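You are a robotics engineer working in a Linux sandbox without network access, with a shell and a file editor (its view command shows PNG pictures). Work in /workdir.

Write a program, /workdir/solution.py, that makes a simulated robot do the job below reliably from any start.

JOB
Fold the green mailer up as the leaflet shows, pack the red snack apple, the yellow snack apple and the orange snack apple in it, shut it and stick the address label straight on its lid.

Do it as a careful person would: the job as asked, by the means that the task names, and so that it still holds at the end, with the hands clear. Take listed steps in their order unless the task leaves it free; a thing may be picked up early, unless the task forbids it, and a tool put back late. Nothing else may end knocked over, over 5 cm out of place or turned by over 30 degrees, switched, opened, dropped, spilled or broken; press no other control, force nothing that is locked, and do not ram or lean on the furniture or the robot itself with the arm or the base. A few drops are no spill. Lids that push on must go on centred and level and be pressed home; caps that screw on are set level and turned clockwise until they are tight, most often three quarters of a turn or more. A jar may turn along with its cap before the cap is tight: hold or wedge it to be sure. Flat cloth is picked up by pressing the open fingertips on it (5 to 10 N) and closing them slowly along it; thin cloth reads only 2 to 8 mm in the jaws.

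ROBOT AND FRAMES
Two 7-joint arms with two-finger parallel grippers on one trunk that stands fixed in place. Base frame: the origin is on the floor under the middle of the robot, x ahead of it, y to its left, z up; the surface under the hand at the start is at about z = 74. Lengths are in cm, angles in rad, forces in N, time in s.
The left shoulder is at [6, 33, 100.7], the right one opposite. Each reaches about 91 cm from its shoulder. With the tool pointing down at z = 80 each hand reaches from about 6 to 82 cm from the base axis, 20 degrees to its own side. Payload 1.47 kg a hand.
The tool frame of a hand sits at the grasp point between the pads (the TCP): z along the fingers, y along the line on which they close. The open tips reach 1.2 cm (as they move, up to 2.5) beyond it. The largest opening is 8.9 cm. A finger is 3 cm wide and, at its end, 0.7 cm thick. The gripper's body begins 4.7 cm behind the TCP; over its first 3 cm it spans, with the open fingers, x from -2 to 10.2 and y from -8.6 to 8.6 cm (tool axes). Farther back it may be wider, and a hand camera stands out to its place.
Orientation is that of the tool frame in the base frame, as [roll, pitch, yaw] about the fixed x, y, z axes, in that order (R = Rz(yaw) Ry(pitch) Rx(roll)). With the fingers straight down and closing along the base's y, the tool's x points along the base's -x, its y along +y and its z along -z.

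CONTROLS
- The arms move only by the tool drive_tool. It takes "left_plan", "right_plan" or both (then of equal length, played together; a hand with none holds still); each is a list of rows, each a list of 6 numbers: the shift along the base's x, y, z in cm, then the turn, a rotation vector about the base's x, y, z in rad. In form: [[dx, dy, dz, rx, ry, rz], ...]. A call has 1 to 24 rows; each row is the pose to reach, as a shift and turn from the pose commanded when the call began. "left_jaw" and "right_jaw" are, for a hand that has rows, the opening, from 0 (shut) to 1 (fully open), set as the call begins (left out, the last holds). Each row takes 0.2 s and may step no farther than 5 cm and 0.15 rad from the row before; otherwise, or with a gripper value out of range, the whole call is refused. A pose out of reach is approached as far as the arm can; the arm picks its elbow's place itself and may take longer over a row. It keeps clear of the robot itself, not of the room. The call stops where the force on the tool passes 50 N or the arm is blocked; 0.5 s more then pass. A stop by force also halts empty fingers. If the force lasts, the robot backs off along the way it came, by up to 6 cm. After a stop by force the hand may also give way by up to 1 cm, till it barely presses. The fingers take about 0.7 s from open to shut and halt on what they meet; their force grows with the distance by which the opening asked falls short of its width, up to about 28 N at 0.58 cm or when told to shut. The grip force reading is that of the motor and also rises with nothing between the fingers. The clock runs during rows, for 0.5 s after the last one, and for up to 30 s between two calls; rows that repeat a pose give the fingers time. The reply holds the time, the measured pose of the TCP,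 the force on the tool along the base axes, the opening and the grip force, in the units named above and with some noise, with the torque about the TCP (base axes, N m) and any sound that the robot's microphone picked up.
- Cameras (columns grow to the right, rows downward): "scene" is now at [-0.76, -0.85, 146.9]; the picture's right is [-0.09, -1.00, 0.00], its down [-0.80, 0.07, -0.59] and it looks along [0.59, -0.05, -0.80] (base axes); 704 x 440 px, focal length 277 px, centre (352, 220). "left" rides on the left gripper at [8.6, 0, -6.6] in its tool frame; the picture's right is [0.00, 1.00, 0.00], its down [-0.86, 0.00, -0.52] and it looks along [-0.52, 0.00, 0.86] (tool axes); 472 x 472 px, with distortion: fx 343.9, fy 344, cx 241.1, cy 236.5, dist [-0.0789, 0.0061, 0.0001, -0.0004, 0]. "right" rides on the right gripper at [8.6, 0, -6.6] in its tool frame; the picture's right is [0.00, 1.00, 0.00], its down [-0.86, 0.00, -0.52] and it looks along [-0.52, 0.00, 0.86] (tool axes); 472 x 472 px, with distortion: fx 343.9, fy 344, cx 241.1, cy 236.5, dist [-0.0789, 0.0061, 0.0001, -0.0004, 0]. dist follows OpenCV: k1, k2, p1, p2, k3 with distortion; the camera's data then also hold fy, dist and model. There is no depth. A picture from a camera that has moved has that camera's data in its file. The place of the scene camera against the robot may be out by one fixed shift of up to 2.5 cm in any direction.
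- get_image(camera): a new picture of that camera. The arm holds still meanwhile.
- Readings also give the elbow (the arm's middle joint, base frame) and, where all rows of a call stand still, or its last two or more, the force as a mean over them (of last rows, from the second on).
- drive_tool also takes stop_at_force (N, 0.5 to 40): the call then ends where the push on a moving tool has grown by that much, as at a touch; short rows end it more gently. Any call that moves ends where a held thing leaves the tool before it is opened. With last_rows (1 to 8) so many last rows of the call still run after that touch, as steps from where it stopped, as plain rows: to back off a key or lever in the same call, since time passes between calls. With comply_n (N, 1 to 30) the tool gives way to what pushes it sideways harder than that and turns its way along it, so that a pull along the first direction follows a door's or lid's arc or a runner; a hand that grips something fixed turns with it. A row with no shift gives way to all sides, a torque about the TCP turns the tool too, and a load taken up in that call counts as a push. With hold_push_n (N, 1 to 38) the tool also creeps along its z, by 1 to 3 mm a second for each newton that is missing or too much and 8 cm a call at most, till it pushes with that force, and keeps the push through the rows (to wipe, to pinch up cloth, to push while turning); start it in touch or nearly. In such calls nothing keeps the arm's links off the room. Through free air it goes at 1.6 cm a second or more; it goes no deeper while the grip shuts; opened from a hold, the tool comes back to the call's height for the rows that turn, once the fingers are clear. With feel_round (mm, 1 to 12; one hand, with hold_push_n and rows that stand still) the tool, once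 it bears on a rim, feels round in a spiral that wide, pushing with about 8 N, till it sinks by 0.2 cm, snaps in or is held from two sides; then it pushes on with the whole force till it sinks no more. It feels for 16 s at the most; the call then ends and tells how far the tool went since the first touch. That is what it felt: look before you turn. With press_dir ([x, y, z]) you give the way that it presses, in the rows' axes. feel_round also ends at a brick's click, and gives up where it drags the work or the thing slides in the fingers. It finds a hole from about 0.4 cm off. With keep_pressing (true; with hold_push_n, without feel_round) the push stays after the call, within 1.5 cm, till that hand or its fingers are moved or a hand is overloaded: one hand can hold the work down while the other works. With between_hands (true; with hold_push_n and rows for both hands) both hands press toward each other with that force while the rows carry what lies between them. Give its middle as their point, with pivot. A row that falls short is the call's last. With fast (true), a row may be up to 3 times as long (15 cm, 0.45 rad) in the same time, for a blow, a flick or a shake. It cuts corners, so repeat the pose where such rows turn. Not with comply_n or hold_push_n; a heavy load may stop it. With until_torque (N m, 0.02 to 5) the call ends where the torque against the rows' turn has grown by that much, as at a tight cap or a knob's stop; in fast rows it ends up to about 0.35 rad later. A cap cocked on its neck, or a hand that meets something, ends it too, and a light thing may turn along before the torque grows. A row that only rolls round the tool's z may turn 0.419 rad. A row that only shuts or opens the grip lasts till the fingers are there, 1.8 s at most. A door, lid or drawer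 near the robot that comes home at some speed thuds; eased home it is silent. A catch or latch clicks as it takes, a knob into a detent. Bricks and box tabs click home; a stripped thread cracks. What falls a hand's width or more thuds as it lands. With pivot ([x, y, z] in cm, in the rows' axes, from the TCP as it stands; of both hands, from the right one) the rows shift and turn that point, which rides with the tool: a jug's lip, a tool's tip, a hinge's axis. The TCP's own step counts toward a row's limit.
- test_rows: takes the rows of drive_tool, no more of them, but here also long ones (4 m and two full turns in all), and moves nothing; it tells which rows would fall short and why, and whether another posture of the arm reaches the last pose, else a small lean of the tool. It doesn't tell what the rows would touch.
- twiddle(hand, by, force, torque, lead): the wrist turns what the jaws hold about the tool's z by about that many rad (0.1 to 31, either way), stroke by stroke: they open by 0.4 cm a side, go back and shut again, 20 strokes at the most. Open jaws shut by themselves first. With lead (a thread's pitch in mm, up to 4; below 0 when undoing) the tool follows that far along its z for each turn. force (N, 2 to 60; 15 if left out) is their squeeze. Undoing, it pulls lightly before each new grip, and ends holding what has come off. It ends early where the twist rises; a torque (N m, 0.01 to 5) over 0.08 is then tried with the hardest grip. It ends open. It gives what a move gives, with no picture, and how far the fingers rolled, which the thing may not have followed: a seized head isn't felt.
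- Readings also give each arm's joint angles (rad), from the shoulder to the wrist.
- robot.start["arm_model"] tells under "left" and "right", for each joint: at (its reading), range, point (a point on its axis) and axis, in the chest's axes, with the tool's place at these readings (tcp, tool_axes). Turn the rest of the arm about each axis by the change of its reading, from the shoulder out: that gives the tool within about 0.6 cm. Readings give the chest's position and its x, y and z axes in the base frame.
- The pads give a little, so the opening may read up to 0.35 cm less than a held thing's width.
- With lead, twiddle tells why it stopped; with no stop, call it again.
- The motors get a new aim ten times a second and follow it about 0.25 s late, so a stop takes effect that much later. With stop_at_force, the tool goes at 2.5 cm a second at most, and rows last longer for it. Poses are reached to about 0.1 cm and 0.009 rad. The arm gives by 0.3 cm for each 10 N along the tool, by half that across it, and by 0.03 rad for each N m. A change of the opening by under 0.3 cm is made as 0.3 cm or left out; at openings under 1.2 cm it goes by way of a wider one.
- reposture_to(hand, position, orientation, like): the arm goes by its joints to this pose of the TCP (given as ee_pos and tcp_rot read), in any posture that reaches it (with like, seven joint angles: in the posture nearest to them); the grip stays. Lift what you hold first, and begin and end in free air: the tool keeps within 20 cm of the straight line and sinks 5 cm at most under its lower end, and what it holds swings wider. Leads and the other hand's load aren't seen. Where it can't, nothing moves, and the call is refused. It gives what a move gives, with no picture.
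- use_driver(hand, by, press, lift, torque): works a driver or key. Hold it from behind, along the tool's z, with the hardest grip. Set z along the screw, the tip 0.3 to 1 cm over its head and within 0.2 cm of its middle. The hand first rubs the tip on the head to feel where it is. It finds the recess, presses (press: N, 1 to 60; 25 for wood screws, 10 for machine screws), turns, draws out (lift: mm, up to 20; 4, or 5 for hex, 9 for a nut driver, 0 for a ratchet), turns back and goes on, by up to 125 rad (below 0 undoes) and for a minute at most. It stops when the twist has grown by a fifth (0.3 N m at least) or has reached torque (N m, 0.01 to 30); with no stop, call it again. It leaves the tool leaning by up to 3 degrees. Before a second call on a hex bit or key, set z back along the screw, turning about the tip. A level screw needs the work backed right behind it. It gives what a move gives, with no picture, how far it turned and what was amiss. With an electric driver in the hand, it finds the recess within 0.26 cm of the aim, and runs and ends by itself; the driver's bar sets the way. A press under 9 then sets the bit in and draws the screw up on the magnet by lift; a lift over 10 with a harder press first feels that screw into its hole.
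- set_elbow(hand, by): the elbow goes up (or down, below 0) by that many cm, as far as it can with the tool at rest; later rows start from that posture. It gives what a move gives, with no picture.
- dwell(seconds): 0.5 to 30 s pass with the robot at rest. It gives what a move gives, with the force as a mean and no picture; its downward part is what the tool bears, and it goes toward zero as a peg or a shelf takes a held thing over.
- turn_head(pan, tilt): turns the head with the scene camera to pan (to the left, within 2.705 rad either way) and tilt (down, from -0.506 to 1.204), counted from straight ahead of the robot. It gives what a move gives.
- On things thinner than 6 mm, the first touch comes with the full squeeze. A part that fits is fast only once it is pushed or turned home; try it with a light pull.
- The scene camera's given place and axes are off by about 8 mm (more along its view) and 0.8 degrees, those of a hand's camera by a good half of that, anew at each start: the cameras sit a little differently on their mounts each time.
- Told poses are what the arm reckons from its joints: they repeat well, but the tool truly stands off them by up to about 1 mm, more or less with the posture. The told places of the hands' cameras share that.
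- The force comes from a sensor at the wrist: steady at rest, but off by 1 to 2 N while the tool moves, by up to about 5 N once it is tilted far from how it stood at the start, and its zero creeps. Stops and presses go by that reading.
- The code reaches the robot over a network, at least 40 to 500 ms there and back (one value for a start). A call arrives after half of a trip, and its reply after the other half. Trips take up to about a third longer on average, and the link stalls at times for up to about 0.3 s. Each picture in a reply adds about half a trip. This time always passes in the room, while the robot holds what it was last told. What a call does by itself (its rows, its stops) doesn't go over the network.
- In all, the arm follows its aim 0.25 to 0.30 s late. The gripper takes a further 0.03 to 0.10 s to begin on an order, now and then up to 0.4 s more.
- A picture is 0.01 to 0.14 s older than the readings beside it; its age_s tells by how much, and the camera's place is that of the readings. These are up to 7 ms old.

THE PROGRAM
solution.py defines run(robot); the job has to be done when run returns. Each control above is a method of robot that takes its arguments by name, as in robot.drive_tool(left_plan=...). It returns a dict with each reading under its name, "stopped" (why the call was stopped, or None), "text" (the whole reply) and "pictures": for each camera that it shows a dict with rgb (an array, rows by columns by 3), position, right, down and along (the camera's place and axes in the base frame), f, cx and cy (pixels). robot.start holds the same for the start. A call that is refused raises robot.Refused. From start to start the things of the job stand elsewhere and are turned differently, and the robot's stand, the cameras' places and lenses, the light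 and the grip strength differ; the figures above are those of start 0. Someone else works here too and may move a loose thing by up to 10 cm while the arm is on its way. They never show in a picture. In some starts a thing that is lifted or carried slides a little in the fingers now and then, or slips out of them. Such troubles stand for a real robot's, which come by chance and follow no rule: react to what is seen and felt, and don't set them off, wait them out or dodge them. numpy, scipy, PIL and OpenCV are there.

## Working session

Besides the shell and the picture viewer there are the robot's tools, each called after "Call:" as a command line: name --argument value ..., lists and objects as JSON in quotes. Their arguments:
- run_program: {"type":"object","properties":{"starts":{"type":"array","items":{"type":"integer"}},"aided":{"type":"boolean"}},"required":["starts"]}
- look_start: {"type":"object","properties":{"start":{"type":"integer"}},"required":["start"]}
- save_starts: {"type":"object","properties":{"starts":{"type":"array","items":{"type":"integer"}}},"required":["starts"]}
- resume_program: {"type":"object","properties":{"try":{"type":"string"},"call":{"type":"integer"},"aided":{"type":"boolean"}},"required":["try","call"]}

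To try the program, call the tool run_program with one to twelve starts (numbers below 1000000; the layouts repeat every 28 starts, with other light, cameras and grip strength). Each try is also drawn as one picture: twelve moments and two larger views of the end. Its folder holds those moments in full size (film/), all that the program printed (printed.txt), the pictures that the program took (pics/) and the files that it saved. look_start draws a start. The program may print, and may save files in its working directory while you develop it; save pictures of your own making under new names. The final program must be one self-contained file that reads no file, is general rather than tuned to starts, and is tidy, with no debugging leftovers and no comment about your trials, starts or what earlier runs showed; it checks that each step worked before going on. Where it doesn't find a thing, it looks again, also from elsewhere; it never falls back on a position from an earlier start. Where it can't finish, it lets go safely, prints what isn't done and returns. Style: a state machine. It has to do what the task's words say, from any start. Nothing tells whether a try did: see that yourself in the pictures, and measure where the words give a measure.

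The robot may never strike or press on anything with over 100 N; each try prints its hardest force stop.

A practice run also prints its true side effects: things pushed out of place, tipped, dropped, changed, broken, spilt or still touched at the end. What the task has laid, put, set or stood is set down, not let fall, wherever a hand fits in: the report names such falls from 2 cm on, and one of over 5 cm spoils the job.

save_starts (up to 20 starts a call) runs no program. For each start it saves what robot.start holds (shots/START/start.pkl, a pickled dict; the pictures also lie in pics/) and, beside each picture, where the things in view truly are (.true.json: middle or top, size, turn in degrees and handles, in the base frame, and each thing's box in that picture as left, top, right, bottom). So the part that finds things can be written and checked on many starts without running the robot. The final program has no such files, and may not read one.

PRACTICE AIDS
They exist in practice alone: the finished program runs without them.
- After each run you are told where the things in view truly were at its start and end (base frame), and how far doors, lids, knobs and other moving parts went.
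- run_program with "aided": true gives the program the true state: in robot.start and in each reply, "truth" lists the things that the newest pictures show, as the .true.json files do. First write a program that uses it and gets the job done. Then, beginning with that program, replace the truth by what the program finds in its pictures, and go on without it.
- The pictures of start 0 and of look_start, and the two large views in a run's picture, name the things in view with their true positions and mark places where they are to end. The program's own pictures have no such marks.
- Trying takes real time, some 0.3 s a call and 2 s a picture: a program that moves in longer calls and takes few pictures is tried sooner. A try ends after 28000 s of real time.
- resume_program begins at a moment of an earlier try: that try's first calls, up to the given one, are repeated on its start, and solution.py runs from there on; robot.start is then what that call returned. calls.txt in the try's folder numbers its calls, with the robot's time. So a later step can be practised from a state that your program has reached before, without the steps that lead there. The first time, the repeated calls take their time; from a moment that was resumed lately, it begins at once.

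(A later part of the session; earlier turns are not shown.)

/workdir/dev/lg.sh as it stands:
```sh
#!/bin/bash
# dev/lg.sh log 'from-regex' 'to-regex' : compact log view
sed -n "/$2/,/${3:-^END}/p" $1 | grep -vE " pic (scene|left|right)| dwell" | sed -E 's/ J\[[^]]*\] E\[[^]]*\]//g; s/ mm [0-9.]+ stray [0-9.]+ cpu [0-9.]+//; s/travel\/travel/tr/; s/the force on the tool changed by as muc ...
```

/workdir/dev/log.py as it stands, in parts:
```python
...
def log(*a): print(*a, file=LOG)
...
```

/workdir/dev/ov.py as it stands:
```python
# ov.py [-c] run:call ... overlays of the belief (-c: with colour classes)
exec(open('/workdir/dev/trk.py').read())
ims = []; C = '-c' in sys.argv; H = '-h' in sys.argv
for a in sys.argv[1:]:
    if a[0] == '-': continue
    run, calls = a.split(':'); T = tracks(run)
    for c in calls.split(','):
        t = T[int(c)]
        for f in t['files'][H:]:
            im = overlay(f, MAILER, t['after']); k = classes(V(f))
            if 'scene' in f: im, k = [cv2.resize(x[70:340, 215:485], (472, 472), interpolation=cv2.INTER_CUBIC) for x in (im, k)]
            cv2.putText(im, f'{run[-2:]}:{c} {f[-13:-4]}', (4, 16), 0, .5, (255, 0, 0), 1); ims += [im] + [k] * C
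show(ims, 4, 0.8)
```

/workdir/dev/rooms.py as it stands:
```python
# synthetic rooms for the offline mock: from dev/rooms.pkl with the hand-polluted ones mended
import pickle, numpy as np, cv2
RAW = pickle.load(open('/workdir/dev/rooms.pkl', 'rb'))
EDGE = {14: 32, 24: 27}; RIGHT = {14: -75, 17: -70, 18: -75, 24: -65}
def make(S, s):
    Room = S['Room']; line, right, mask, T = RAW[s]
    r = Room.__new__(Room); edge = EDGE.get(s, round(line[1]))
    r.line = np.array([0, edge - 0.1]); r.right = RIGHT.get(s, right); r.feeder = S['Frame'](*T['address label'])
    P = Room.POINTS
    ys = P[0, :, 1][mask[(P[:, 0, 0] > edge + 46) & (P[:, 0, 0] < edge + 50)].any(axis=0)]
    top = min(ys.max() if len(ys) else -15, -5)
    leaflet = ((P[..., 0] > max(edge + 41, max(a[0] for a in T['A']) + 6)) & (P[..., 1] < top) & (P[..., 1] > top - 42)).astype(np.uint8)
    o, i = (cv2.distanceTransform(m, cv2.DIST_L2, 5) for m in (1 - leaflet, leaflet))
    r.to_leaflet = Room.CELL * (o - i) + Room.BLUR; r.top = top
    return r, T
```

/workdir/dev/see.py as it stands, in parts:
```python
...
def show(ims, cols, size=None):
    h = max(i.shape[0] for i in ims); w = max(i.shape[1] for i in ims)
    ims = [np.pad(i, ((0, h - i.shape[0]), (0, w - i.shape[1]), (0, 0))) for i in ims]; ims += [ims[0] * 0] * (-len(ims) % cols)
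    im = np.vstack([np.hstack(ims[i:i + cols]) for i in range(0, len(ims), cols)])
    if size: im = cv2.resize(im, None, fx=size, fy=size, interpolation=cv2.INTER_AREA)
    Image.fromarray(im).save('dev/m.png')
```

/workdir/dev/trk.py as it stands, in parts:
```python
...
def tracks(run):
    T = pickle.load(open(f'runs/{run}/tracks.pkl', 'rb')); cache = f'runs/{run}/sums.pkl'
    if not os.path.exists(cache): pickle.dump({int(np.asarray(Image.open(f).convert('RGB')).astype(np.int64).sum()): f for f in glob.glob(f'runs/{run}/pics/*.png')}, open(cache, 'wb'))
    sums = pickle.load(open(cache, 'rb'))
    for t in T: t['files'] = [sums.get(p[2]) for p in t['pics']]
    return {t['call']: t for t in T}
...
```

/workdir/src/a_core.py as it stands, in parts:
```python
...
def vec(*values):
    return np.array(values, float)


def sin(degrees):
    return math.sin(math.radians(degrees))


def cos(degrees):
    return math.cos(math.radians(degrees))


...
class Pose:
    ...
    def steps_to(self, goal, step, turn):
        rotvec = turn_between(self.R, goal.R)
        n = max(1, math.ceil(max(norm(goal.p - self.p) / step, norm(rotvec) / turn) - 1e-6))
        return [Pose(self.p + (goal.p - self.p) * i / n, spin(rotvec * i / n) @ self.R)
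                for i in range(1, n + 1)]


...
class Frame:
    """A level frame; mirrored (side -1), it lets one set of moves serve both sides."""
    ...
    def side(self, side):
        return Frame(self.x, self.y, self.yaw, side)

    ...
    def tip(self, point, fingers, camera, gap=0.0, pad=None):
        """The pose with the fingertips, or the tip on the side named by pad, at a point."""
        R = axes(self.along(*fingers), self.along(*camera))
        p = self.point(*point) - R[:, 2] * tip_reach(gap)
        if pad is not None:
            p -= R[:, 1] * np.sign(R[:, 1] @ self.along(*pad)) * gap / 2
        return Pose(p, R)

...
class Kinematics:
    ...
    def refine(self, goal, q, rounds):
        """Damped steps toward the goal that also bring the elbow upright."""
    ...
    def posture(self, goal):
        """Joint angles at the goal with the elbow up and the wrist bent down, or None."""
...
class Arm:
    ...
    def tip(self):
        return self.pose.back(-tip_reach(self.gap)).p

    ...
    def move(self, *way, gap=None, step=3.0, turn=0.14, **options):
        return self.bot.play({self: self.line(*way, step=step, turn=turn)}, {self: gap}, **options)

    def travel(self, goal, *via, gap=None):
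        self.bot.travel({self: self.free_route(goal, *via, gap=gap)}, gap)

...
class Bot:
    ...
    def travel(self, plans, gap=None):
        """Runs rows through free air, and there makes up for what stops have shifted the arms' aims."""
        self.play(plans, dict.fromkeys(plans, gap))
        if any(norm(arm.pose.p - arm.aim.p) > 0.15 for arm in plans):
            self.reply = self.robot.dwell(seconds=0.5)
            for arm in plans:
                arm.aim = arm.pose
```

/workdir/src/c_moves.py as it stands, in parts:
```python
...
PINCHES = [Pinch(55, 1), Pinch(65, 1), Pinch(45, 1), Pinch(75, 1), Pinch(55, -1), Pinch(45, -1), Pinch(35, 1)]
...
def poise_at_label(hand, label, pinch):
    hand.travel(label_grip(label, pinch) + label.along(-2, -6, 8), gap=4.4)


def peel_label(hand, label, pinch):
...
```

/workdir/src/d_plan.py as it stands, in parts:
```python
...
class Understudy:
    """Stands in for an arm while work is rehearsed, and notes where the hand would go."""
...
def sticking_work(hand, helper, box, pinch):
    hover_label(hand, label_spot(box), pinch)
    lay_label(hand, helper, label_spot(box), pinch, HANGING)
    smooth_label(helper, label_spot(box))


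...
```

```bash
cd /workdir
grep PLAN runs/049_start8/log.txt | cut -c1-600; W=150 dev/lg.sh runs/049_start8/log.txt '== peel' | grep -E "LABEL|SEE" | head -4; grep "^SEE" runs/049_start8/log.txt | tail -1 | cut -c1-80; cat dev/p2.py | head -40; cat dev/mock2.py | head -90
```

```text
PLAN edge [ 0.   36.95] right -54.75 feeder [67.95 38.96 74.  ] -123.90371367258535 (67.6, 39.3, 81.5, -124.0, 0) [(42.3, -13.4, 76.6), (50.6, -23.7, 76.6), (69.3, -23.0, 76.6)] {'back wall': ('r', 45, 0, -90), 'front wall': ('l', 45, 0, -90), 'right ears': ('r', 48, 0, -90), 'left ears': ('l', 48, 0, -90), 'left flap': ('l', 48, 0, -90), 'left latch': ('l', 48, 0, -90), 'right flap': ('r', 48, 0, -90), 'right latch': ('r', 48, 0, -90), 'pack': ('r', 48, 0, -90), 'close': ('r', 51, 4, -90)}
LABEL 479 51 {'x': 67.65, 'y': 39.27, 'yaw': -124.07} truth (67.6, 39.3, 81.5, -124.0, 0) (50.8, 4.4, 74.1, -91.0, 0)
SEE 482 (50.68,4.30,-91.7) | front=91 back=89 lid=94 tuck=88 Router=90 Rtop=81 Rinner=99 RfrontE=92 RbackE=95 Rwing=103 Louter=90 Ltop=81/88 Linner=99
SEE 485 (50.61,4.32,-90.6) err [-0.08 0.18 0.1 ] -0.4 tilt 0 | front=91/89 back=89/91 lid=94/91 tuck=88 Router=90/90 Rtop=81/89 Rinner=99 RfrontE=92 R
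LABEL 489 51 {'x': 67.68, 'y': 39.29, 'yaw': -124.1} truth (67.6, 39.3, 81.5, -124.0, 0) (50.8, 4.4, 74.1, -91.0, 0)
SEE 505 (50.56,4.32,-90.5) err [-0.08  0.24  0.1 ] -0.5 tilt 0 mm 0.108 stray 0.
import sys, time, pickle; sys.path.insert(0, 'dev')
import rooms, numpy as np
np.set_printoptions(precision=2, suppress=True, linewidth=170)
exec(''.join(open(f'src/{n}.py').read() for n in ('a_core', 'b_sight', 'c_moves', 'd_plan')))
class R: pass
r = R(); r.start = pickle.load(open(f'shots/7/start.pkl', 'rb')); bot = Bot(r, None)
def why(work, hand, box):
    reh = Rehearsal(work, hand, bot.other(hand), {}); out = []
    for a in reh.arms:
        for k, way in enumerate(a.ways):
            way = [p.turned(TABLE * UP, box.R) + vec(box.x, box.y, 0) for p in way]
            q = a.kinematics.posture(way[0]); nm = 'R' if a.side > 0 else 'L'
            if q is None: out.append(f'{nm}{k}:none'); continue
            Q = []
            for s, e in zip(way[:1] + way, way):
                for p in s.steps_to(e, 6, .25): q, err = a.kinematics.refine(p, q, 4); Q.append(np.r_[q, err])
            Q = np.array(Q); bad = []
            if Q[:, 7].max() > .01: bad.append(f'e{Q[:,7].max():.2f}')
            if Q[:, 3].max() > 2.95 or Q[:, 3].min() < .5: bad.append(f'J4 {Q[:,3].min():.2f}..{Q[:,3].max():.2f}')
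            if Q[:, 5].min() < .15: bad.append(f'J6 {Q[:,5].min():.2f}')
            if np.abs(Q[:, 4]).max() > 2.92: bad.append(f'J5 {np.abs(Q[:,4]).max():.2f}')
            if np.abs(Q[:, 6]).max() > 2.92: bad.append(f'J7 {np.abs(Q[:,6]).max():.2f}')
            if bad: out.append(f'{nm}{k}[{a.kinematics.passes(way)}/{len(way)}]:' + ','.join(bad))
    return ' '.join(out) or 'ok'
if __name__ == '__main__':
  for x in (35, 40, 45, 50):
    for y in (4, 0, -6, -12, -20):
        print(x, y, '| backR', why(back_wall_work, bot.right, Frame(x, y, -90)), '| frontL', why(front_wall_work, bot.left, Frame(x, y, -90)), '| frontR', why(front_wall_work, bot.right, Frame(x, y, -90)))
# whole-job kinematic mock: python3 dev/mock2.py [-v] starts...
import sys, time, pickle, traceback, collections; sys.path.insert(0, 'dev')
import rooms, numpy as np
from scipy.spatial.transform import Rotation
np.set_printoptions(precision=1, suppress=True, linewidth=170)
SRC = ''.join(open(f'src/{n}.py').read() for n in ('a_core', 'b_sight', 'c_moves', 'd_plan', 'e_job'))
VERB = '-v' in sys.argv
def one(s):
    S = {}; exec(compile(SRC, 'sol', 'exec'), S)
    Pose, spin, tb, hp, apart = S['Pose'], S['spin'], S['turn_between'], S['hand_points'], S['apart']
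    room, T = rooms.make(S, s); st = pickle.load(open(f'shots/{s}/start.pkl', 'rb')); H = ('left', 'right')
    inside = []; apples = [np.array(a[:2]) for a in T['A']]; warns = collections.OrderedDict(); times = collections.OrderedDict()
    class Mock:
        class Refused(Exception): pass
        def __init__(m):
            m.start = st; m.K = {h: S['Kinematics'](st['arm_model'][h], np.array(st['chest position'])) for h in H}
            m.P = {h: Pose(st[h + '_ee_pos'], Rotation.from_euler('xyz', st[h + '_tcp_rot']).as_matrix()) for h in H}
            m.q = {h: np.array(st[h + '_joint angles']) for h in H}; m.gap = {h: 8.89 for h in H}; m.t = 0; m.n = 0; m.pics = 0; m.held = {}
        def rep(m):
            d = {'time': round(m.t, 1), 'stopped': None, 'text': ''}
            for h in H: d.update({h + '_ee_pos': m.P[h].p, h + '_tcp_rot': Rotation.from_matrix(m.P[h].R).as_euler('xyz'), h + '_wrist_force': [0, 0, 0], h + '_finger_gap': m.gap[h], h + '_joint angles': m.q[h].copy()})
            return d
        def reposture_to(m, hand, position, orientation, like):
            m.P[hand] = Pose(position, Rotation.from_euler('xyz', orientation).as_matrix()); m.q[hand] = np.array(like); return m.rep()
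        def dwell(m, seconds): return m.rep()
        def drive_tool(m, **kw):
            m.n += 1; P0 = dict(m.P); names = [f.name for f in traceback.extract_stack() if f.filename == 'sol']
            where = '/'.join(n for n in names if n not in ('run', 'play', 'move', '<lambda>', 'grip', 'approach', 'ready', 'together'))
            if 'bear' in names: return m.rep()
            n = max(len(kw.get(h + '_plan', [])) for h in H); assert n <= 24
            def warn(k, v): 
                key = (where, k); warns[key] = min(warns.get(key, 99), v)
            for h in H:
                if h + '_jaw' in kw:
                    g = kw[h + '_jaw'] * 8.89
                    if g == 0:
                        if 'take_apple' in names:
                            i = int(np.argmin([np.linalg.norm(a - m.P[h].p[:2]) for a in apples])); m.held[h] = m.P[h].R.T @ (np.r_[apples.pop(i), 76.65] - m.P[h].p); g = 5.2
                        elif 'grip_lid' in names: g = .3
                        elif 'grip_wing' in names: g = .69
                        elif 'latch_side' in names: g = .93; job.bot.clicks += 1
                    elif h in m.held:
                        a = (m.P[h].p + m.P[h].R @ m.held.pop(h))[:2]
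                        if 'park' not in names: inside.append(a)
                        if 'park' in names: apples.append(a); print('     parked', a) if VERB else 0; m.parks = getattr(m, 'parks', 0) + 1
                    m.gap[h] = g
            for i in range(n):
                for h in H:
                    if h + '_plan' not in kw: continue
                    r = np.array(kw[h + '_plan'][i]); p = Pose(P0[h].p + r[:3], spin(r[3:]) @ P0[h].R)
                    assert np.linalg.norm(p.p - m.P[h].p) <= 5.0001 and np.linalg.norm(tb(m.P[h].R, p.R)) <= .15001, ('row too long', where, i)
                    m.P[h] = p; q, e = m.K[h].refine(p, m.q[h], 5); m.q[h] = q
                    if e > .02: warn(h[0] + ' IK', -e)
                    if q[5] < .1: warn(h[0] + ' J6', q[5])
                    if abs(q[6]) > 2.98: warn(h[0] + ' J7', -abs(q[6]))
                    if abs(q[4]) > 2.9: warn(h[0] + ' J5', -abs(q[4]))
                    pts = hp(p, m.gap[h]); c = m.K[h].chain(q)[1][3:, 1].min() - 7 - room.right + 10
                    if c < 3: warn(h[0] + ' wall', c)
                    c = room.clearance(pts)
                    if c < .8 and 'peel_label' not in names: warn(h[0] + ' room', c)
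                    if 'travel' in names and job.room:
                        c = apart(pts, S['MAILER'].surface(job.eyes.state))
                        if c < 1.8: warn(h[0] + ' mailer', c)
                    if apples and 'take_apple' not in names and 'set_apple_down' not in names and 'park' != names[-3]:
                        c = apart(pts, [(*a, 76.65) for a in apples]) - 2.65
                        if c < .7: warn(h[0] + ' apple', c)
                    low = pts[pts[:, 0] > room.edge(0) - .5]
                    if len(low) and low[:, 2].min() < 73.6: warn(h[0] + ' table', low[:, 2].min() - 74)
                c = apart(*(hp(m.P[h], m.gap[h]) for h in H))
                if c < 4: warn('hands', c); VERB and print('   hands', m.n, i, round(c, 1), where, [job.eyes.box.local(m.P[h].p) for h in H])
                seg = {h: (lambda c: np.r_[np.linspace(c[3], c[4], 8), np.linspace(c[4], c[6], 4), np.linspace(c[6], m.P[h].back(8).p, 4)])(m.K[h].chain(m.q[h])[1]) for h in H}
                c = apart(*seg.values())
                if c < 14: warn('arms', c)
            dt = .2 * n * (2 if 'stop_at_force' in kw else 1) + .8; m.t += dt; times[names[2] if names[2] != '<lambda>' else names[3]] = times.get(names[2] if names[2] != '<lambda>' else names[3], 0) + dt
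            return m.rep()
    m = Mock(); E = S['Eyes']; S['Arm'].bear = lambda *a: None
    class V: pass
    def view(self, c): m.pics += 1; return V()
    def track(self, arms, loose=()):
        m.pics += 1 + len(arms); self.state = {**self.state, **(self.shapes or [{}])[0]}; self.views = [V(), V()]
        if arms: self.shapes = []
        return self.box
    E.view, E.track, E.calibrate = view, track, lambda self, v: None
    S['spot_blank'] = lambda v, st: dict(zip(('x', 'y', 'yaw'), np.array(T['green mailer'])))
    S['spot_label'] = lambda v, st: dict(zip(('x', 'y', 'yaw'), T['address label']))
    S['spot_apples'] = lambda v, st: [a.copy() for a in apples + inside]
    S['feeder_has_left'] = lambda *a: False; S['Room'] = lambda *a: room; S['LABEL'].fit = lambda st, *a: (st, 99)
    job = S['Job'](m); t = time.time(); job.TRIES = 1; job.back_off = lambda keep_hold: None
    job.run()
    print(f'== {s}: sim {m.t:.0f}s calls {m.n} pics {m.pics} parks {getattr(m,"parks",0)} cpu {time.time()-t:.0f}s', {k: round(v) for k, v in times.items()} if VERB else '')
```

```bash
cd /workdir && cat > dev/p3.py <<'E'
exec(open('dev/p2.py').read().split("if __name__")[0])
def why_ways(a):
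    out = []
    for k, way in enumerate(a.ways):
        q = a.kinematics.posture(way[0])
        if q is None: out.append(f'{k}:none'); continue
        Q = []
        for s, e in zip(way[:1] + way, way):
            for p in s.steps_to(e, 6, .25): q, err = a.kinematics.refine(p, q, 4); Q.append(np.r_[q, err])
        Q = np.array(Q); bad = []
        if Q[:, 7].max() > .01: bad.append(f'e{Q[:,7].max():.2f}')
        if Q[:, 3].max() > 2.95 or Q[:, 3].min() < .5: bad.append(f'J4={Q[:,3].min():.2f}..{Q[:,3].max():.2f}')
        if Q[:, 5].min() < .15: bad.append(f'J6={Q[:,5].min():.2f}')
        if np.abs(Q[:, 4]).max() > 2.92: bad.append(f'J5={np.abs(Q[:,4]).max():.2f}')
        if np.abs(Q[:, 6]).max() > 2.92: bad.append(f'J7={np.abs(Q[:,6]).max():.2f}')
        if bad: out.append(','.join(bad))
    return ' '.join(out) or 'ok'
def peel_why(F, p, arm=None):
    h = Understudy(arm or bot.left); poise_at_label(h, F, p); peel_label(h, F, p); return why_ways(h)
def stick_why(B, p):
    h, o = Understudy(bot.left), Understudy(bot.right); sticking_work(h, o, B, p); return why_ways(h)
if __name__ == '__main__':
    print(bot.left.kinematics.limits)
    S = globals()
    for s in range(28):
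        room, T = rooms.make(S, s); F = Frame(*T['address label'])
        print(s, np.round(T['address label']), [f'{p.heading}/{p.camera}:{peel_why(F, p)}' for p in PINCHES if peel_why(F, p) != 'ok'])
    for B in [Frame(51, 4, -90), Frame(48, -6, -90), Frame(48, 0, -90), Frame(45, -6, -92), Frame(48, -12, -90), Frame(54, -6, -90), Frame(48, -6, -100), Frame(48, -6, -80)]:
        print(B.x, B.y, B.yaw, [f'{p.heading}/{p.camera}:{stick_why(B, p)}' for p in PINCHES])
E
python3 dev/p3.py
```

```text
[[-3.05  3.05]
 [-2.02  2.06]
 [-3.05  3.05]
 [-0.05  3.16]
 [-3.05  3.05]
 [-1.66  3.11]
 [-3.05  3.05]]
0 [  58.   28. -112.] []
1 [  62.   31. -116.] ['75/1:J7=2.94']
2 [ 55.  37. -70.] ['35/1:J4=2.71..2.97']
3 [  48.   32. -108.] []
4 [ 55.  29. -95.] []
5 [  64.   38. -124.] ['55/1:J7=2.94', '65/1:0:none', '75/1:0:none']
6 [ 59.  23. -61.] ['35/1:e0.10,J5=3.02']
7 [ 61.  35. -94.] []
8 [  68.   39. -124.] ['55/1:e0.02,J4=0.37..0.78,J7=3.13', '65/1:0:none', '45/1:J7=2.94', '75/1:0:none', '55/-1:e0.02,J4=0.37..0.78']
9 [  60.   43. -122.] ['65/1:0:none', '75/1:0:none']
10 [ 48.  33. -81.] ['45/1:J4=2.80..2.98', '45/-1:J4=2.80..2.98', '35/1:J4=2.91..3.13']
11 [ 57.  28. -81.] []
12 [ 65.  24. -65.] ['35/1:J5=2.99']
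13 [ 57.  40. -63.] []
14 [ 48.  24. -77.] ['55/1:0:none', '65/1:J4=2.73..2.98', '45/1:0:none', '55/-1:0:none', '45/-1:0:none', '35/1:0:none']
15 [  60.   42. -102.] []
16 [ 46.  29. -68.] ['55/1:0:none', '65/1:J4=2.84..3.10', '45/1:0:none', '55/-1:0:none', '45/-1:0:none', '35/1:0:none']
17 [  50.   28. -124.] []
18 [  42.   12. -102.] ['55/1:J4=2.82..3.04', '45/1:0:none', '55/-1:J4=2.82..3.04', '45/-1:0:none', '35/1:0:none']
19 [ 56.  33. -73.] ['35/1:J4=2.71..2.97']
20 [ 37.  41. -70.] ['45/1:J4=2.94..3.04', '45/-1:J4=2.94..3.04', '35/1:0:none']
21 [  48.   37. -111.] []
22 [  39.   37. -106.] []
23 [ 62.  35. -88.] []
24 [ 44.  30. -75.] ['55/1:J4=2.89..3.09', '45/1:0:none', '55/-1:J4=2.89..3.09', '45/-1:0:none', '35/1:0:none']
25 [  48.   38. -107.] []
26 [  67.   30. -107.] ['65/1:J7=2.92', '75/1:J7=2.98']
27 [ 61.  36. -95.] []
51 4 -90 ['55/1:J7=2.96', '65/1:ok', '45/1:J7=3.03', '75/1:ok', '55/-1:ok', '45/-1:ok', '35/1:0:none']
48 -6 -90 ['55/1:ok', '65/1:ok', '45/1:e0.56,J5=3.02', '75/1:ok', '55/-1:ok', '45/-1:e0.56,J5=3.02', '35/1:e0.09,J6=0.09,J5=3.02']
48 0 -90 ['55/1:J4=2.64..2.98,J7=2.99', '65/1:ok', '45/1:0:none', '75/1:ok', '55/-1:J4=2.64..2.99', '45/-1:0:none', '35/1:e0.28,J6=-0.00,J5=3.02']
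45 -6 -92 ['55/1:J4=2.60..2.97', '65/1:J4=2.58..2.95', '45/1:e0.54,J6=0.10,J5=3.02', '75/1:ok', '55/-1:J4=2.60..2.97', '45/-1:e0.54,J6=0.10,J5=3.02', '35/1:e0.07,J6=0.06,J5=3.02']
48 -12 -90 ['55/1:0:none', '65/1:ok', '45/1:e0.35,J5=3.02', '75/1:ok', '55/-1:0:none', '45/-1:e0.35,J5=3.02', '35/1:ok']
54 -6 -90 ['55/1:ok', '65/1:ok', '45/1:0:none', '75/1:ok', '55/-1:ok', '45/-1:0:none', '35/1:e0.35,J6=0.13,J5=3.02']
48 -6 -100 ['55/1:ok', '65/1:ok', '45/1:J7=2.92', '75/1:ok', '55/-1:ok', '45/-1:ok', '35/1:0:none']
48 -6 -80 ['55/1:e0.41,J5=3.02', '65/1:J4=2.55..2.97,J5=2.95', '45/1:J5=3.02', '75/1:J4=2.52..2.97', '55/-1:e0.41,J5=3.02', '45/-1:J5=3.02', '35/1:ok']
```

```bash
cd /workdir && for s in 7 1 8 3 10 12 0; do echo "#### $s"; grep -E "^== " runs/049_start$s/log.txt | sed -E 's/ call [0-9]+ t=[0-9]+//' | awk -F'apples' '{if ($2!=p) print; p=$2}' | cut -c1-100 | head -8; done; W=140 dev/lg.sh runs/049_start0/log.txt '== pack' '== right wing' | grep -E "take_apple|set_apple|TROUBLE" | grep -E "grip|STOP"; grep -h "^SEE" runs/049_start*/log.txt | grep -oE "\[\(.*" | awk -F'[(]' 'NF==4' | uniq | tail -12
```

```text
#### 7
== survey apples []
== slide apples [[48.3, -34.6], [62.8, -38.1], [61.9, -20.2]]
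== back wall apples [[48.3, -34.6], [62.8, -38.1], [64.9, -30.2]]
== left flap apples [[62.8, -38.1], [64.9, -30.2], [48.9, -44.2]]
== pack apples [[62.8, -38.1], [48.9, -44.2]]
== pack apples [[48.9, -44.2]]
== pack apples []
#### 1
== survey apples []
== slide apples [[43.1, -32.5], [57.6, -40.9], [78.9, -30.5]]
== back wall apples [[57.6, -40.9], [78.9, -30.5], [44.1, -43.2]]
== pack apples [[78.9, -30.5], [44.1, -43.2]]
== pack apples [[44.1, -43.2]]
== pack apples []
#### 8
== survey apples []
== slide apples [[42.3, -13.4], [50.6, -23.7], [69.4, -23.1]]
== back wall apples [[69.4, -23.1], [53.9, -33.8], [61.9, -33.8]]
== front wall apples [[53.9, -33.8], [61.9, -33.8], [63.9, -41.8]]
== pack apples [[61.9, -33.8], [63.9, -41.8]]
== pack apples [[63.9, -41.8]]
== pack apples []
#### 3
== survey apples []
== slide apples [[47.9, -28.8], [55.6, -49.1], [55.6, -41.2]]
== back wall apples [[55.6, -49.1], [55.6, -41.2], [63.9, -36.5]]
== pack apples [[55.6, -49.1], [55.6, -41.2]]
== pack apples [[55.6, -49.1]]
== pack apples []
#### 10
== survey apples []
== slide apples [[44.2, -12.6], [50.0, -27.0], [61.8, -42.1]]
== back wall apples [[61.8, -42.1], [49.9, -47.8], [57.8, -49.8]]
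== pack apples [[49.9, -47.8], [57.8, -49.8]]
== pack apples [[57.8, -49.8]]
== pack apples []
#### 12
== survey apples []
== slide apples [[37.8, -35.3], [46.4, -42.4], [63.2, -45.4]]
== right latch apples [[63.2, -45.4], [46.9, -47.0], [38.9, -45.0]]
== pack apples [[63.2, -45.4], [46.9, -47.0]]
== pack apples [[63.2, -45.4]]
== pack apples []
#### 0
== survey apples []
== slide apples [[43.0, -41.5], [51.9, -42.0], [63.6, -31.2]]
== back wall apples [[43.0, -41.5], [51.9, -42.0], [64.8, -37.5]]
== left flap apples [[64.8, -37.5], [50.7, -47.5], [40.7, -47.5]]
== pack apples [[50.7, -47.5], [40.7, -47.5]]
== pack apples [[40.7, -47.5]]
== pack apples []
 341 643s pick/take_apple/grip R [38.31 17.52 1.82] F[0 0 -1] g5.33
 346 656s pack/set_apple_down R [-4.56 2.08 2.15] F[0 0 -1] g5.33 STOP stopped in row 21 (right hand): 
 347 658s pack/set_apple_down/grip R [-4.55 2.03 2.26] F[0 0 -1] g6.08
 359 683s pick/take_apple/grip R [48.64 3.13 1.76] F[0 0 -1] g5.33
 364 695s pack/set_apple_down R [3.91 2.09 2.08] F[0 0 -1] g5.33 STOP stopped in row 21 (right hand): 
 365 696s pack/set_apple_down/grip R [3.88 2.06 2.22] F[0 0 -1] g6.08
 377 721s pick/take_apple/grip R [48.09 -7.01 1.72] F[1 0 -1] g5.29
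 382 733s pack/set_apple_down R [-0.21 -2.44 2.02] F[0 0 -1] g5.18 STOP stopped in row 21 (right hand): 
 383 734s pack/set_apple_down/grip R [-0.32 -2.41 2.15] F[0 -1 0] g5.83
[(45.7, -5.4, 76.8), (49.8, -9.5, 76.9), (50.3, -1.5, 76.9)]
[(43.2, -3.7, 86.5), (49.8, 4.6, 76.9), (63.8, -41.5, 76.6)]
[(49.8, 4.6, 76.9), (49.9, -3.5, 76.8), (63.8, -41.5, 76.6)]
[(43.6, 0.6, 86.7), (49.8, 4.6, 76.9), (49.9, -3.5, 76.8)]
[(46.0, 0.5, 76.9), (49.8, 4.6, 76.9), (50.0, -3.5, 76.8)]
[(48.9, 4.4, 76.9), (52.7, 8.5, 76.9), (53.0, 0.4, 76.8)]
[(48.8, 4.4, 76.9), (52.7, 8.5, 76.9), (53.0, 0.4, 76.8)]
[(48.6, 4.5, 76.9), (52.6, 8.6, 76.9), (52.7, 0.4, 76.8)]
[(49.1, 5.0, 76.9), (52.9, 0.7, 76.8), (53.4, 8.9, 76.9)]
[(49.1, 5.0, 76.9), (53.0, 0.7, 76.8), (53.4, 8.9, 76.9)]
[(48.5, 4.6, 76.9), (52.6, 8.6, 76.9), (52.7, 0.5, 76.8)]
[(48.3, 4.7, 76.9), (52.6, 0.6, 76.8), (52.7, 8.7, 76.9)]
```

```bash
cd /workdir && cat > dev/v1.py <<'E'
exec(open('/workdir/dev/trk.py').read())
import glob
ims=[]
for s in (7,1,8,3,10,12,0):
    run=f'runs/049_start{s}'
    L=open(run+'/log.txt').read().split('\n')
    i=[k for k,l in enumerate(L) if l.startswith('== right wing')][0]
    call=int([l for l in L[:i] if l.startswith('SEE')][-1].split()[1])
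    T=tracks(run.split('/')[1]) if False else tracks(run[5:])
    ims.append(cv2.cvtColor(cv2.imread(T[call]['files'][1]),cv2.COLOR_BGR2RGB))
show(ims,4,0.7)
E
cat dev/trk.py | head -30; python3 dev/v1.py
```

```text
exec(open('/workdir/dev/see.py').read())
import pickle, os
def tracks(run):
    T = pickle.load(open(f'runs/{run}/tracks.pkl', 'rb')); cache = f'runs/{run}/sums.pkl'
    if not os.path.exists(cache): pickle.dump({int(np.asarray(Image.open(f).convert('RGB')).astype(np.int64).sum()): f for f in glob.glob(f'runs/{run}/pics/*.png')}, open(cache, 'wb'))
    sums = pickle.load(open(cache, 'rb'))
    for t in T: t['files'] = [sums.get(p[2]) for p in t['pics']]
    return {t['call']: t for t in T}
def KEY(k): return k if isinstance(k, str) else ('R' if k[1] > 0 else 'L') + k[0].replace(' ear', 'E')
```

```bash
cd /workdir && W=130 dev/lg.sh runs/049_start14/log.txt '== left latch call 221' 'TROUBLE' | grep latch_side;  W=130 dev/lg.sh runs/049_start14/log.txt '== right latch call 340' 'TROUBLE' | grep -E "latch_side|stand_back"; echo;  W=130 dev/lg.sh runs/049_start3/log.txt '== right latch' '== place' | grep -E "latch_side"; ls runs/049_start14/film
```

```text
 234 417s latch_side/tr L [-20.51 -1.33 17.05] F[1 0 0] g6.53 r [6.79 6.78 16.93] F[-1 1 11] g0.29
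 235 420s latch_side/tr L [-21.24 -1.01 17.01] F[0 0 1] g6.53 r [6.79 6.78 16.93] F[-1 1 10] g0.29
 236 421s latch/latch_side L [-15.26 -1.02 8.97] F[0 0 0] g6.53 r [6.79 6.79 16.93] F[-1 1 10] g0.29
 237 426s latch/latch_side L [-8.62 -0.95 6.86] F[0 -1 4] g6.55 STOP stopped in row 15 (left hand): 
 238 427s latch/latch_side L [-8.72 -1. 16.7 ] F[0 0 0] g6.53
 355 635s latch/stand_back_wall L [-6.81 5.01 16.78] F[3 0 2] g0.29
 356 636s latch/stand_back_wall/bear L [-6.8 5.03 16.78] F[3 0 5] g0.29
 357 637s latch/stand_back_wall/bear L [-6.79 5.07 16.78] F[3 0 8] g0.29
 358 638s latch/stand_back_wall L [-6.78 6.06 16.86] F[3 1 7] g0.32
 361 645s latch_side/tr l [-6.88 6.22 16.86] F[3 1 6] g0.32 R [20.18 -1.48 17.13] F[0 0 0] g6.53
 362 648s latch_side/tr l [-6.88 6.21 16.86] F[3 1 7] g0.32 R [21.27 -1.04 17.04] F[-1 1 0] g6.53
 363 650s latch/latch_side l [-6.88 6.21 16.86] F[3 1 7] g0.32 R [15.25 -1.07 8.91] F[0 0 0] g6.53
 364 654s latch/latch_side R [8.73 -0.96 6.61] F[1 -1 5] g6.61 STOP stopped in row 15 (right hand): 
 365 656s latch/latch_side R [8.69 -1.1 16.46] F[0 0 0] g6.53

 277 473s latch_side/tr l [-6.87 5.81 16.93] F[-2 -1 8] g0.28 R [20.41 -1.53 17.19] F[0 0 1] g6.52
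 278 476s latch_side/tr l [-6.87 5.81 16.93] F[-2 -2 8] g0.28 R [21.31 -1. 17.06] F[0 0 1] g6.52
 279 477s latch/latch_side l [-6.87 5.81 16.93] F[-2 -2 8] g0.28 R [15.28 -0.98 9.85] F[0 0 1] g6.52
 280 481s latch/latch_side l [-6.87 5.81 16.93] F[-2 -2 8] g0.28 R [9.29 -0.97 5.41] F[0 0 4] g6.55
 281 483s latch/latch_side l [-6.86 5.81 16.93] F[-2 -2 8] g0.28 R [7.98 -0.98 4.54] F[0 0 3] g5.57
 282 484s latch/latch_side l [-6.86 5.81 16.93] F[-2 -2 8] g0.28 R [8.35 -1.01 3.58] F[0 0 3] g4.68
 283 485s latch/latch_side l [-6.86 5.81 16.93] F[-2 -2 9] g0.28 R [8.72 -1.03 2.29] F[-1 0 3] g4.0
 284 486s latch/latch_side l [-6.86 5.81 16.93] F[-2 -2 8] g0.28 R [8.82 -0.99 0.96] F[-1 0 2] g3.72
 285 488s latch/latch_side l [-6.77 5.78 16.92] F[0 -1 8] g0.28 R [8.98 -1.03 0.98] F[-3 1 0] g3.08
 286 489s latch/latch_side l [-6.69 5.75 16.91] F[1 0 7] g0.28 R [9.35 -1.02 1.09] F[-3 0 1] g2.55
 287 489s latch/latch_side l [-6.66 5.75 16.91] F[2 0 7] g0.31 R [9.6 -1.01 1.08] F[-4 0 3] g1.99
 288 491s latch/latch_side l [-6.74 5.75 16.91] F[1 -1 7] g0.31 R [10.04 -1. 1.13] F[0 0 3] g0.92
 289 492s latch/latch_side l [-6.74 5.75 16.91] F[2 0 6] g0.31 R [10.04 -0.99 1.12] F[2 -3 11] g0.92
 290 494s latch/latch_side/grip l [-6.75 5.73 16.92] F[0 -1 7] g0.31 R [10.03 -0.92 1.2 ] F[0 0 1] g4.03
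 291 496s latch/latch_side l [-6.75 5.74 16.92] F[0 0 7] g0.31 R [18.08 -4.03 16.75] F[0 0 1] g4.03
00_0s.png
01_73s.png
02_163s.png
03_291s.png
04_385s.png
05_444s.png
06_507s.png
07_557s.png
08_605s.png
09_615s.png
10_672s.png
11_680s.png
```

```bash
cd /workdir && python3 dev/ov.py 049_start14:233,360
```

```text
(no output)
```

View /workdir/dev/m.png

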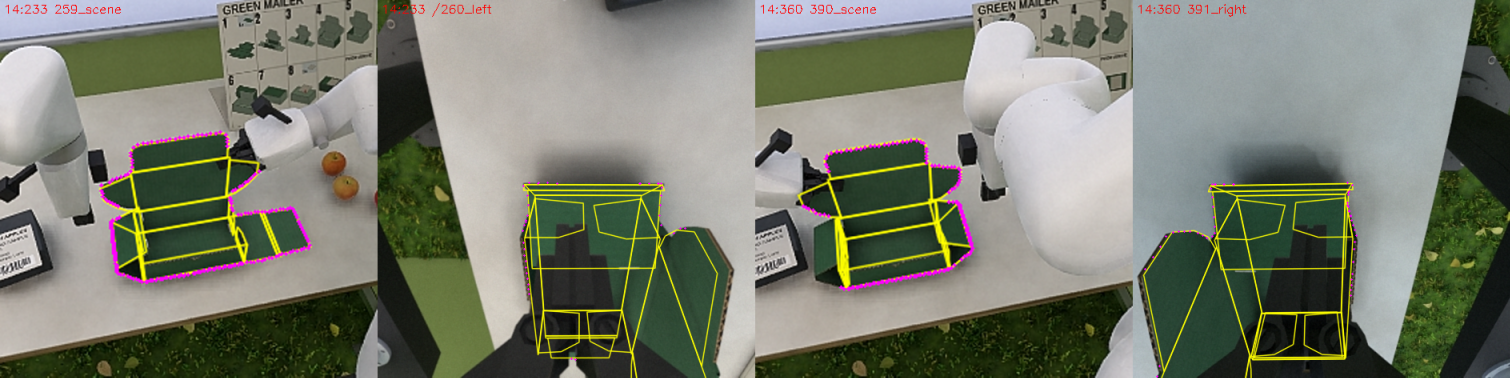

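```bash
cd /workdir && cat > dev/p4.py <<'E'
exec(open('dev/p3.py').read().split("if __name__")[0])
for arm, boxes in ((bot.left, [(48,-10,-90),(48,0,-90),(48,-18,-90),(42,-10,-90),(54,-10,-90),(48,-26,-90)]), (bot.right, [(48,0,-90),(48,-10,-90),(42,0,-90),(54,0,-90),(48,6,-90),(48,-16,-90)])):
  for b in boxes:
    F = Frame(*b).side(arm.side); out=[]
    for tilt, skew in ((0,0),(14,0),(20,0),(20,15),(20,-15),(26,0),(26,15),(26,-15)):
        h = Understudy(arm)
        def st(x, z, t): return F.tip((x, -1, z), (-sin(t), 0, -cos(t)), vec(sin(skew*t/max(tilt,1)), -cos(skew*t/max(tilt,1)), 0), 6, -X)
        h.travel(st(18,17,0)); h.move(st(10,13,tilt), st(9.7,7.5,tilt), st(6,7.4,tilt*.8), st(5.6,5.3,0))
        out.append(f'{tilt}/{skew}:{why_ways(h)}')
    print(arm.name, b, out)
E
python3 dev/p4.py
```

```text
Traceback (most recent call last):
  File "/workdir/dev/p4.py", line 1, in <module>
    exec(open('dev/p3.py').read().split("if __name__")[0])
    ~~~~^^^^^^^^^^^^^^^^^^^^^^^^^^^^^^^^^^^^^^^^^^^^^^^^^^
  File "<string>", line 1
    exec(open('dev/p2.py').read().split("
                                        ^
SyntaxError: unterminated string literal (detected at line 1)
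```

```bash
cd /workdir && sed -i '1s/.*/exec(open("dev\/p3.py").read().rsplit("if __name__", 1)[0])/' dev/p4.py && python3 dev/p4.py
```

```text
left (48, -10, -90) ['0/0:ok', '14/0:ok', '20/0:J7=3.06', '20/15:J7=3.30', '20/-15:ok', '26/0:J7=3.28', '26/15:J7=3.51', '26/-15:J7=3.05']
left (48, 0, -90) ['0/0:ok', '14/0:J7=3.08', '20/0:J7=3.29', '20/15:J7=3.53', '20/-15:J7=3.04', '26/0:J7=3.49', '26/15:J7=3.72', '26/-15:J7=3.25']
left (48, -18, -90) ['0/0:ok', '14/0:ok', '20/0:ok', '20/15:J7=3.10', '20/-15:ok', '26/0:J7=3.08', '26/15:J7=3.31', '26/-15:ok']
left (42, -10, -90) ['0/0:ok', '14/0:ok', '20/0:J7=3.05', '20/15:J7=3.30', '20/-15:ok', '26/0:J7=3.31', '26/15:J7=3.55', '26/-15:J7=3.07']
left (54, -10, -90) ['0/0:ok', '14/0:ok', '20/0:J7=3.04', '20/15:J7=3.28', '20/-15:ok', '26/0:J7=3.23', '26/15:J7=3.45', '26/-15:J7=3.00']
left (48, -26, -90) ['0/0:ok', '14/0:ok', '20/0:ok', '20/15:ok', '20/-15:ok', '26/0:ok', '26/15:J7=3.08', '26/-15:ok']
right (48, 0, -90) ['0/0:ok', '14/0:J7=3.08', '20/0:J7=3.29', '20/15:J7=3.53', '20/-15:J7=3.04', '26/0:J7=3.49', '26/15:J7=3.72', '26/-15:J7=3.25']
right (48, -10, -90) ['0/0:J7=3.09', '14/0:J7=3.31', '20/0:J7=3.49', '20/15:J7=3.73', '20/-15:J7=3.24', '26/0:J7=3.66', '26/15:J7=3.89', '26/-15:J7=3.42']
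right (42, 0, -90) ['0/0:ok', '14/0:J7=3.05', '20/0:J7=3.28', '20/15:J7=3.52', '20/-15:J7=3.02', '26/0:J7=3.50', '26/15:J7=3.73', '26/-15:J7=3.26']
right (54, 0, -90) ['0/0:ok', '14/0:J7=3.08', '20/0:J7=3.26', '20/15:J7=3.50', '20/-15:J7=3.01', '26/0:J7=3.43', '26/15:J7=3.66', '26/-15:J7=3.20']
right (48, 6, -90) ['0/0:ok', '14/0:J7=2.94', '20/0:J7=3.15', '20/15:J7=3.40', '20/-15:ok', '26/0:J7=3.37', '26/15:J7=3.60', '26/-15:J7=3.13']
right (48, -16, -90) ['0/0:J7=3.35', '14/0:J7=3.35', '20/0:J7=3.35', '20/15:J7=3.35', '20/-15:J7=3.35', '26/0:J7=3.35', '26/15:J7=3.35', '26/-15:J7=3.35']
```

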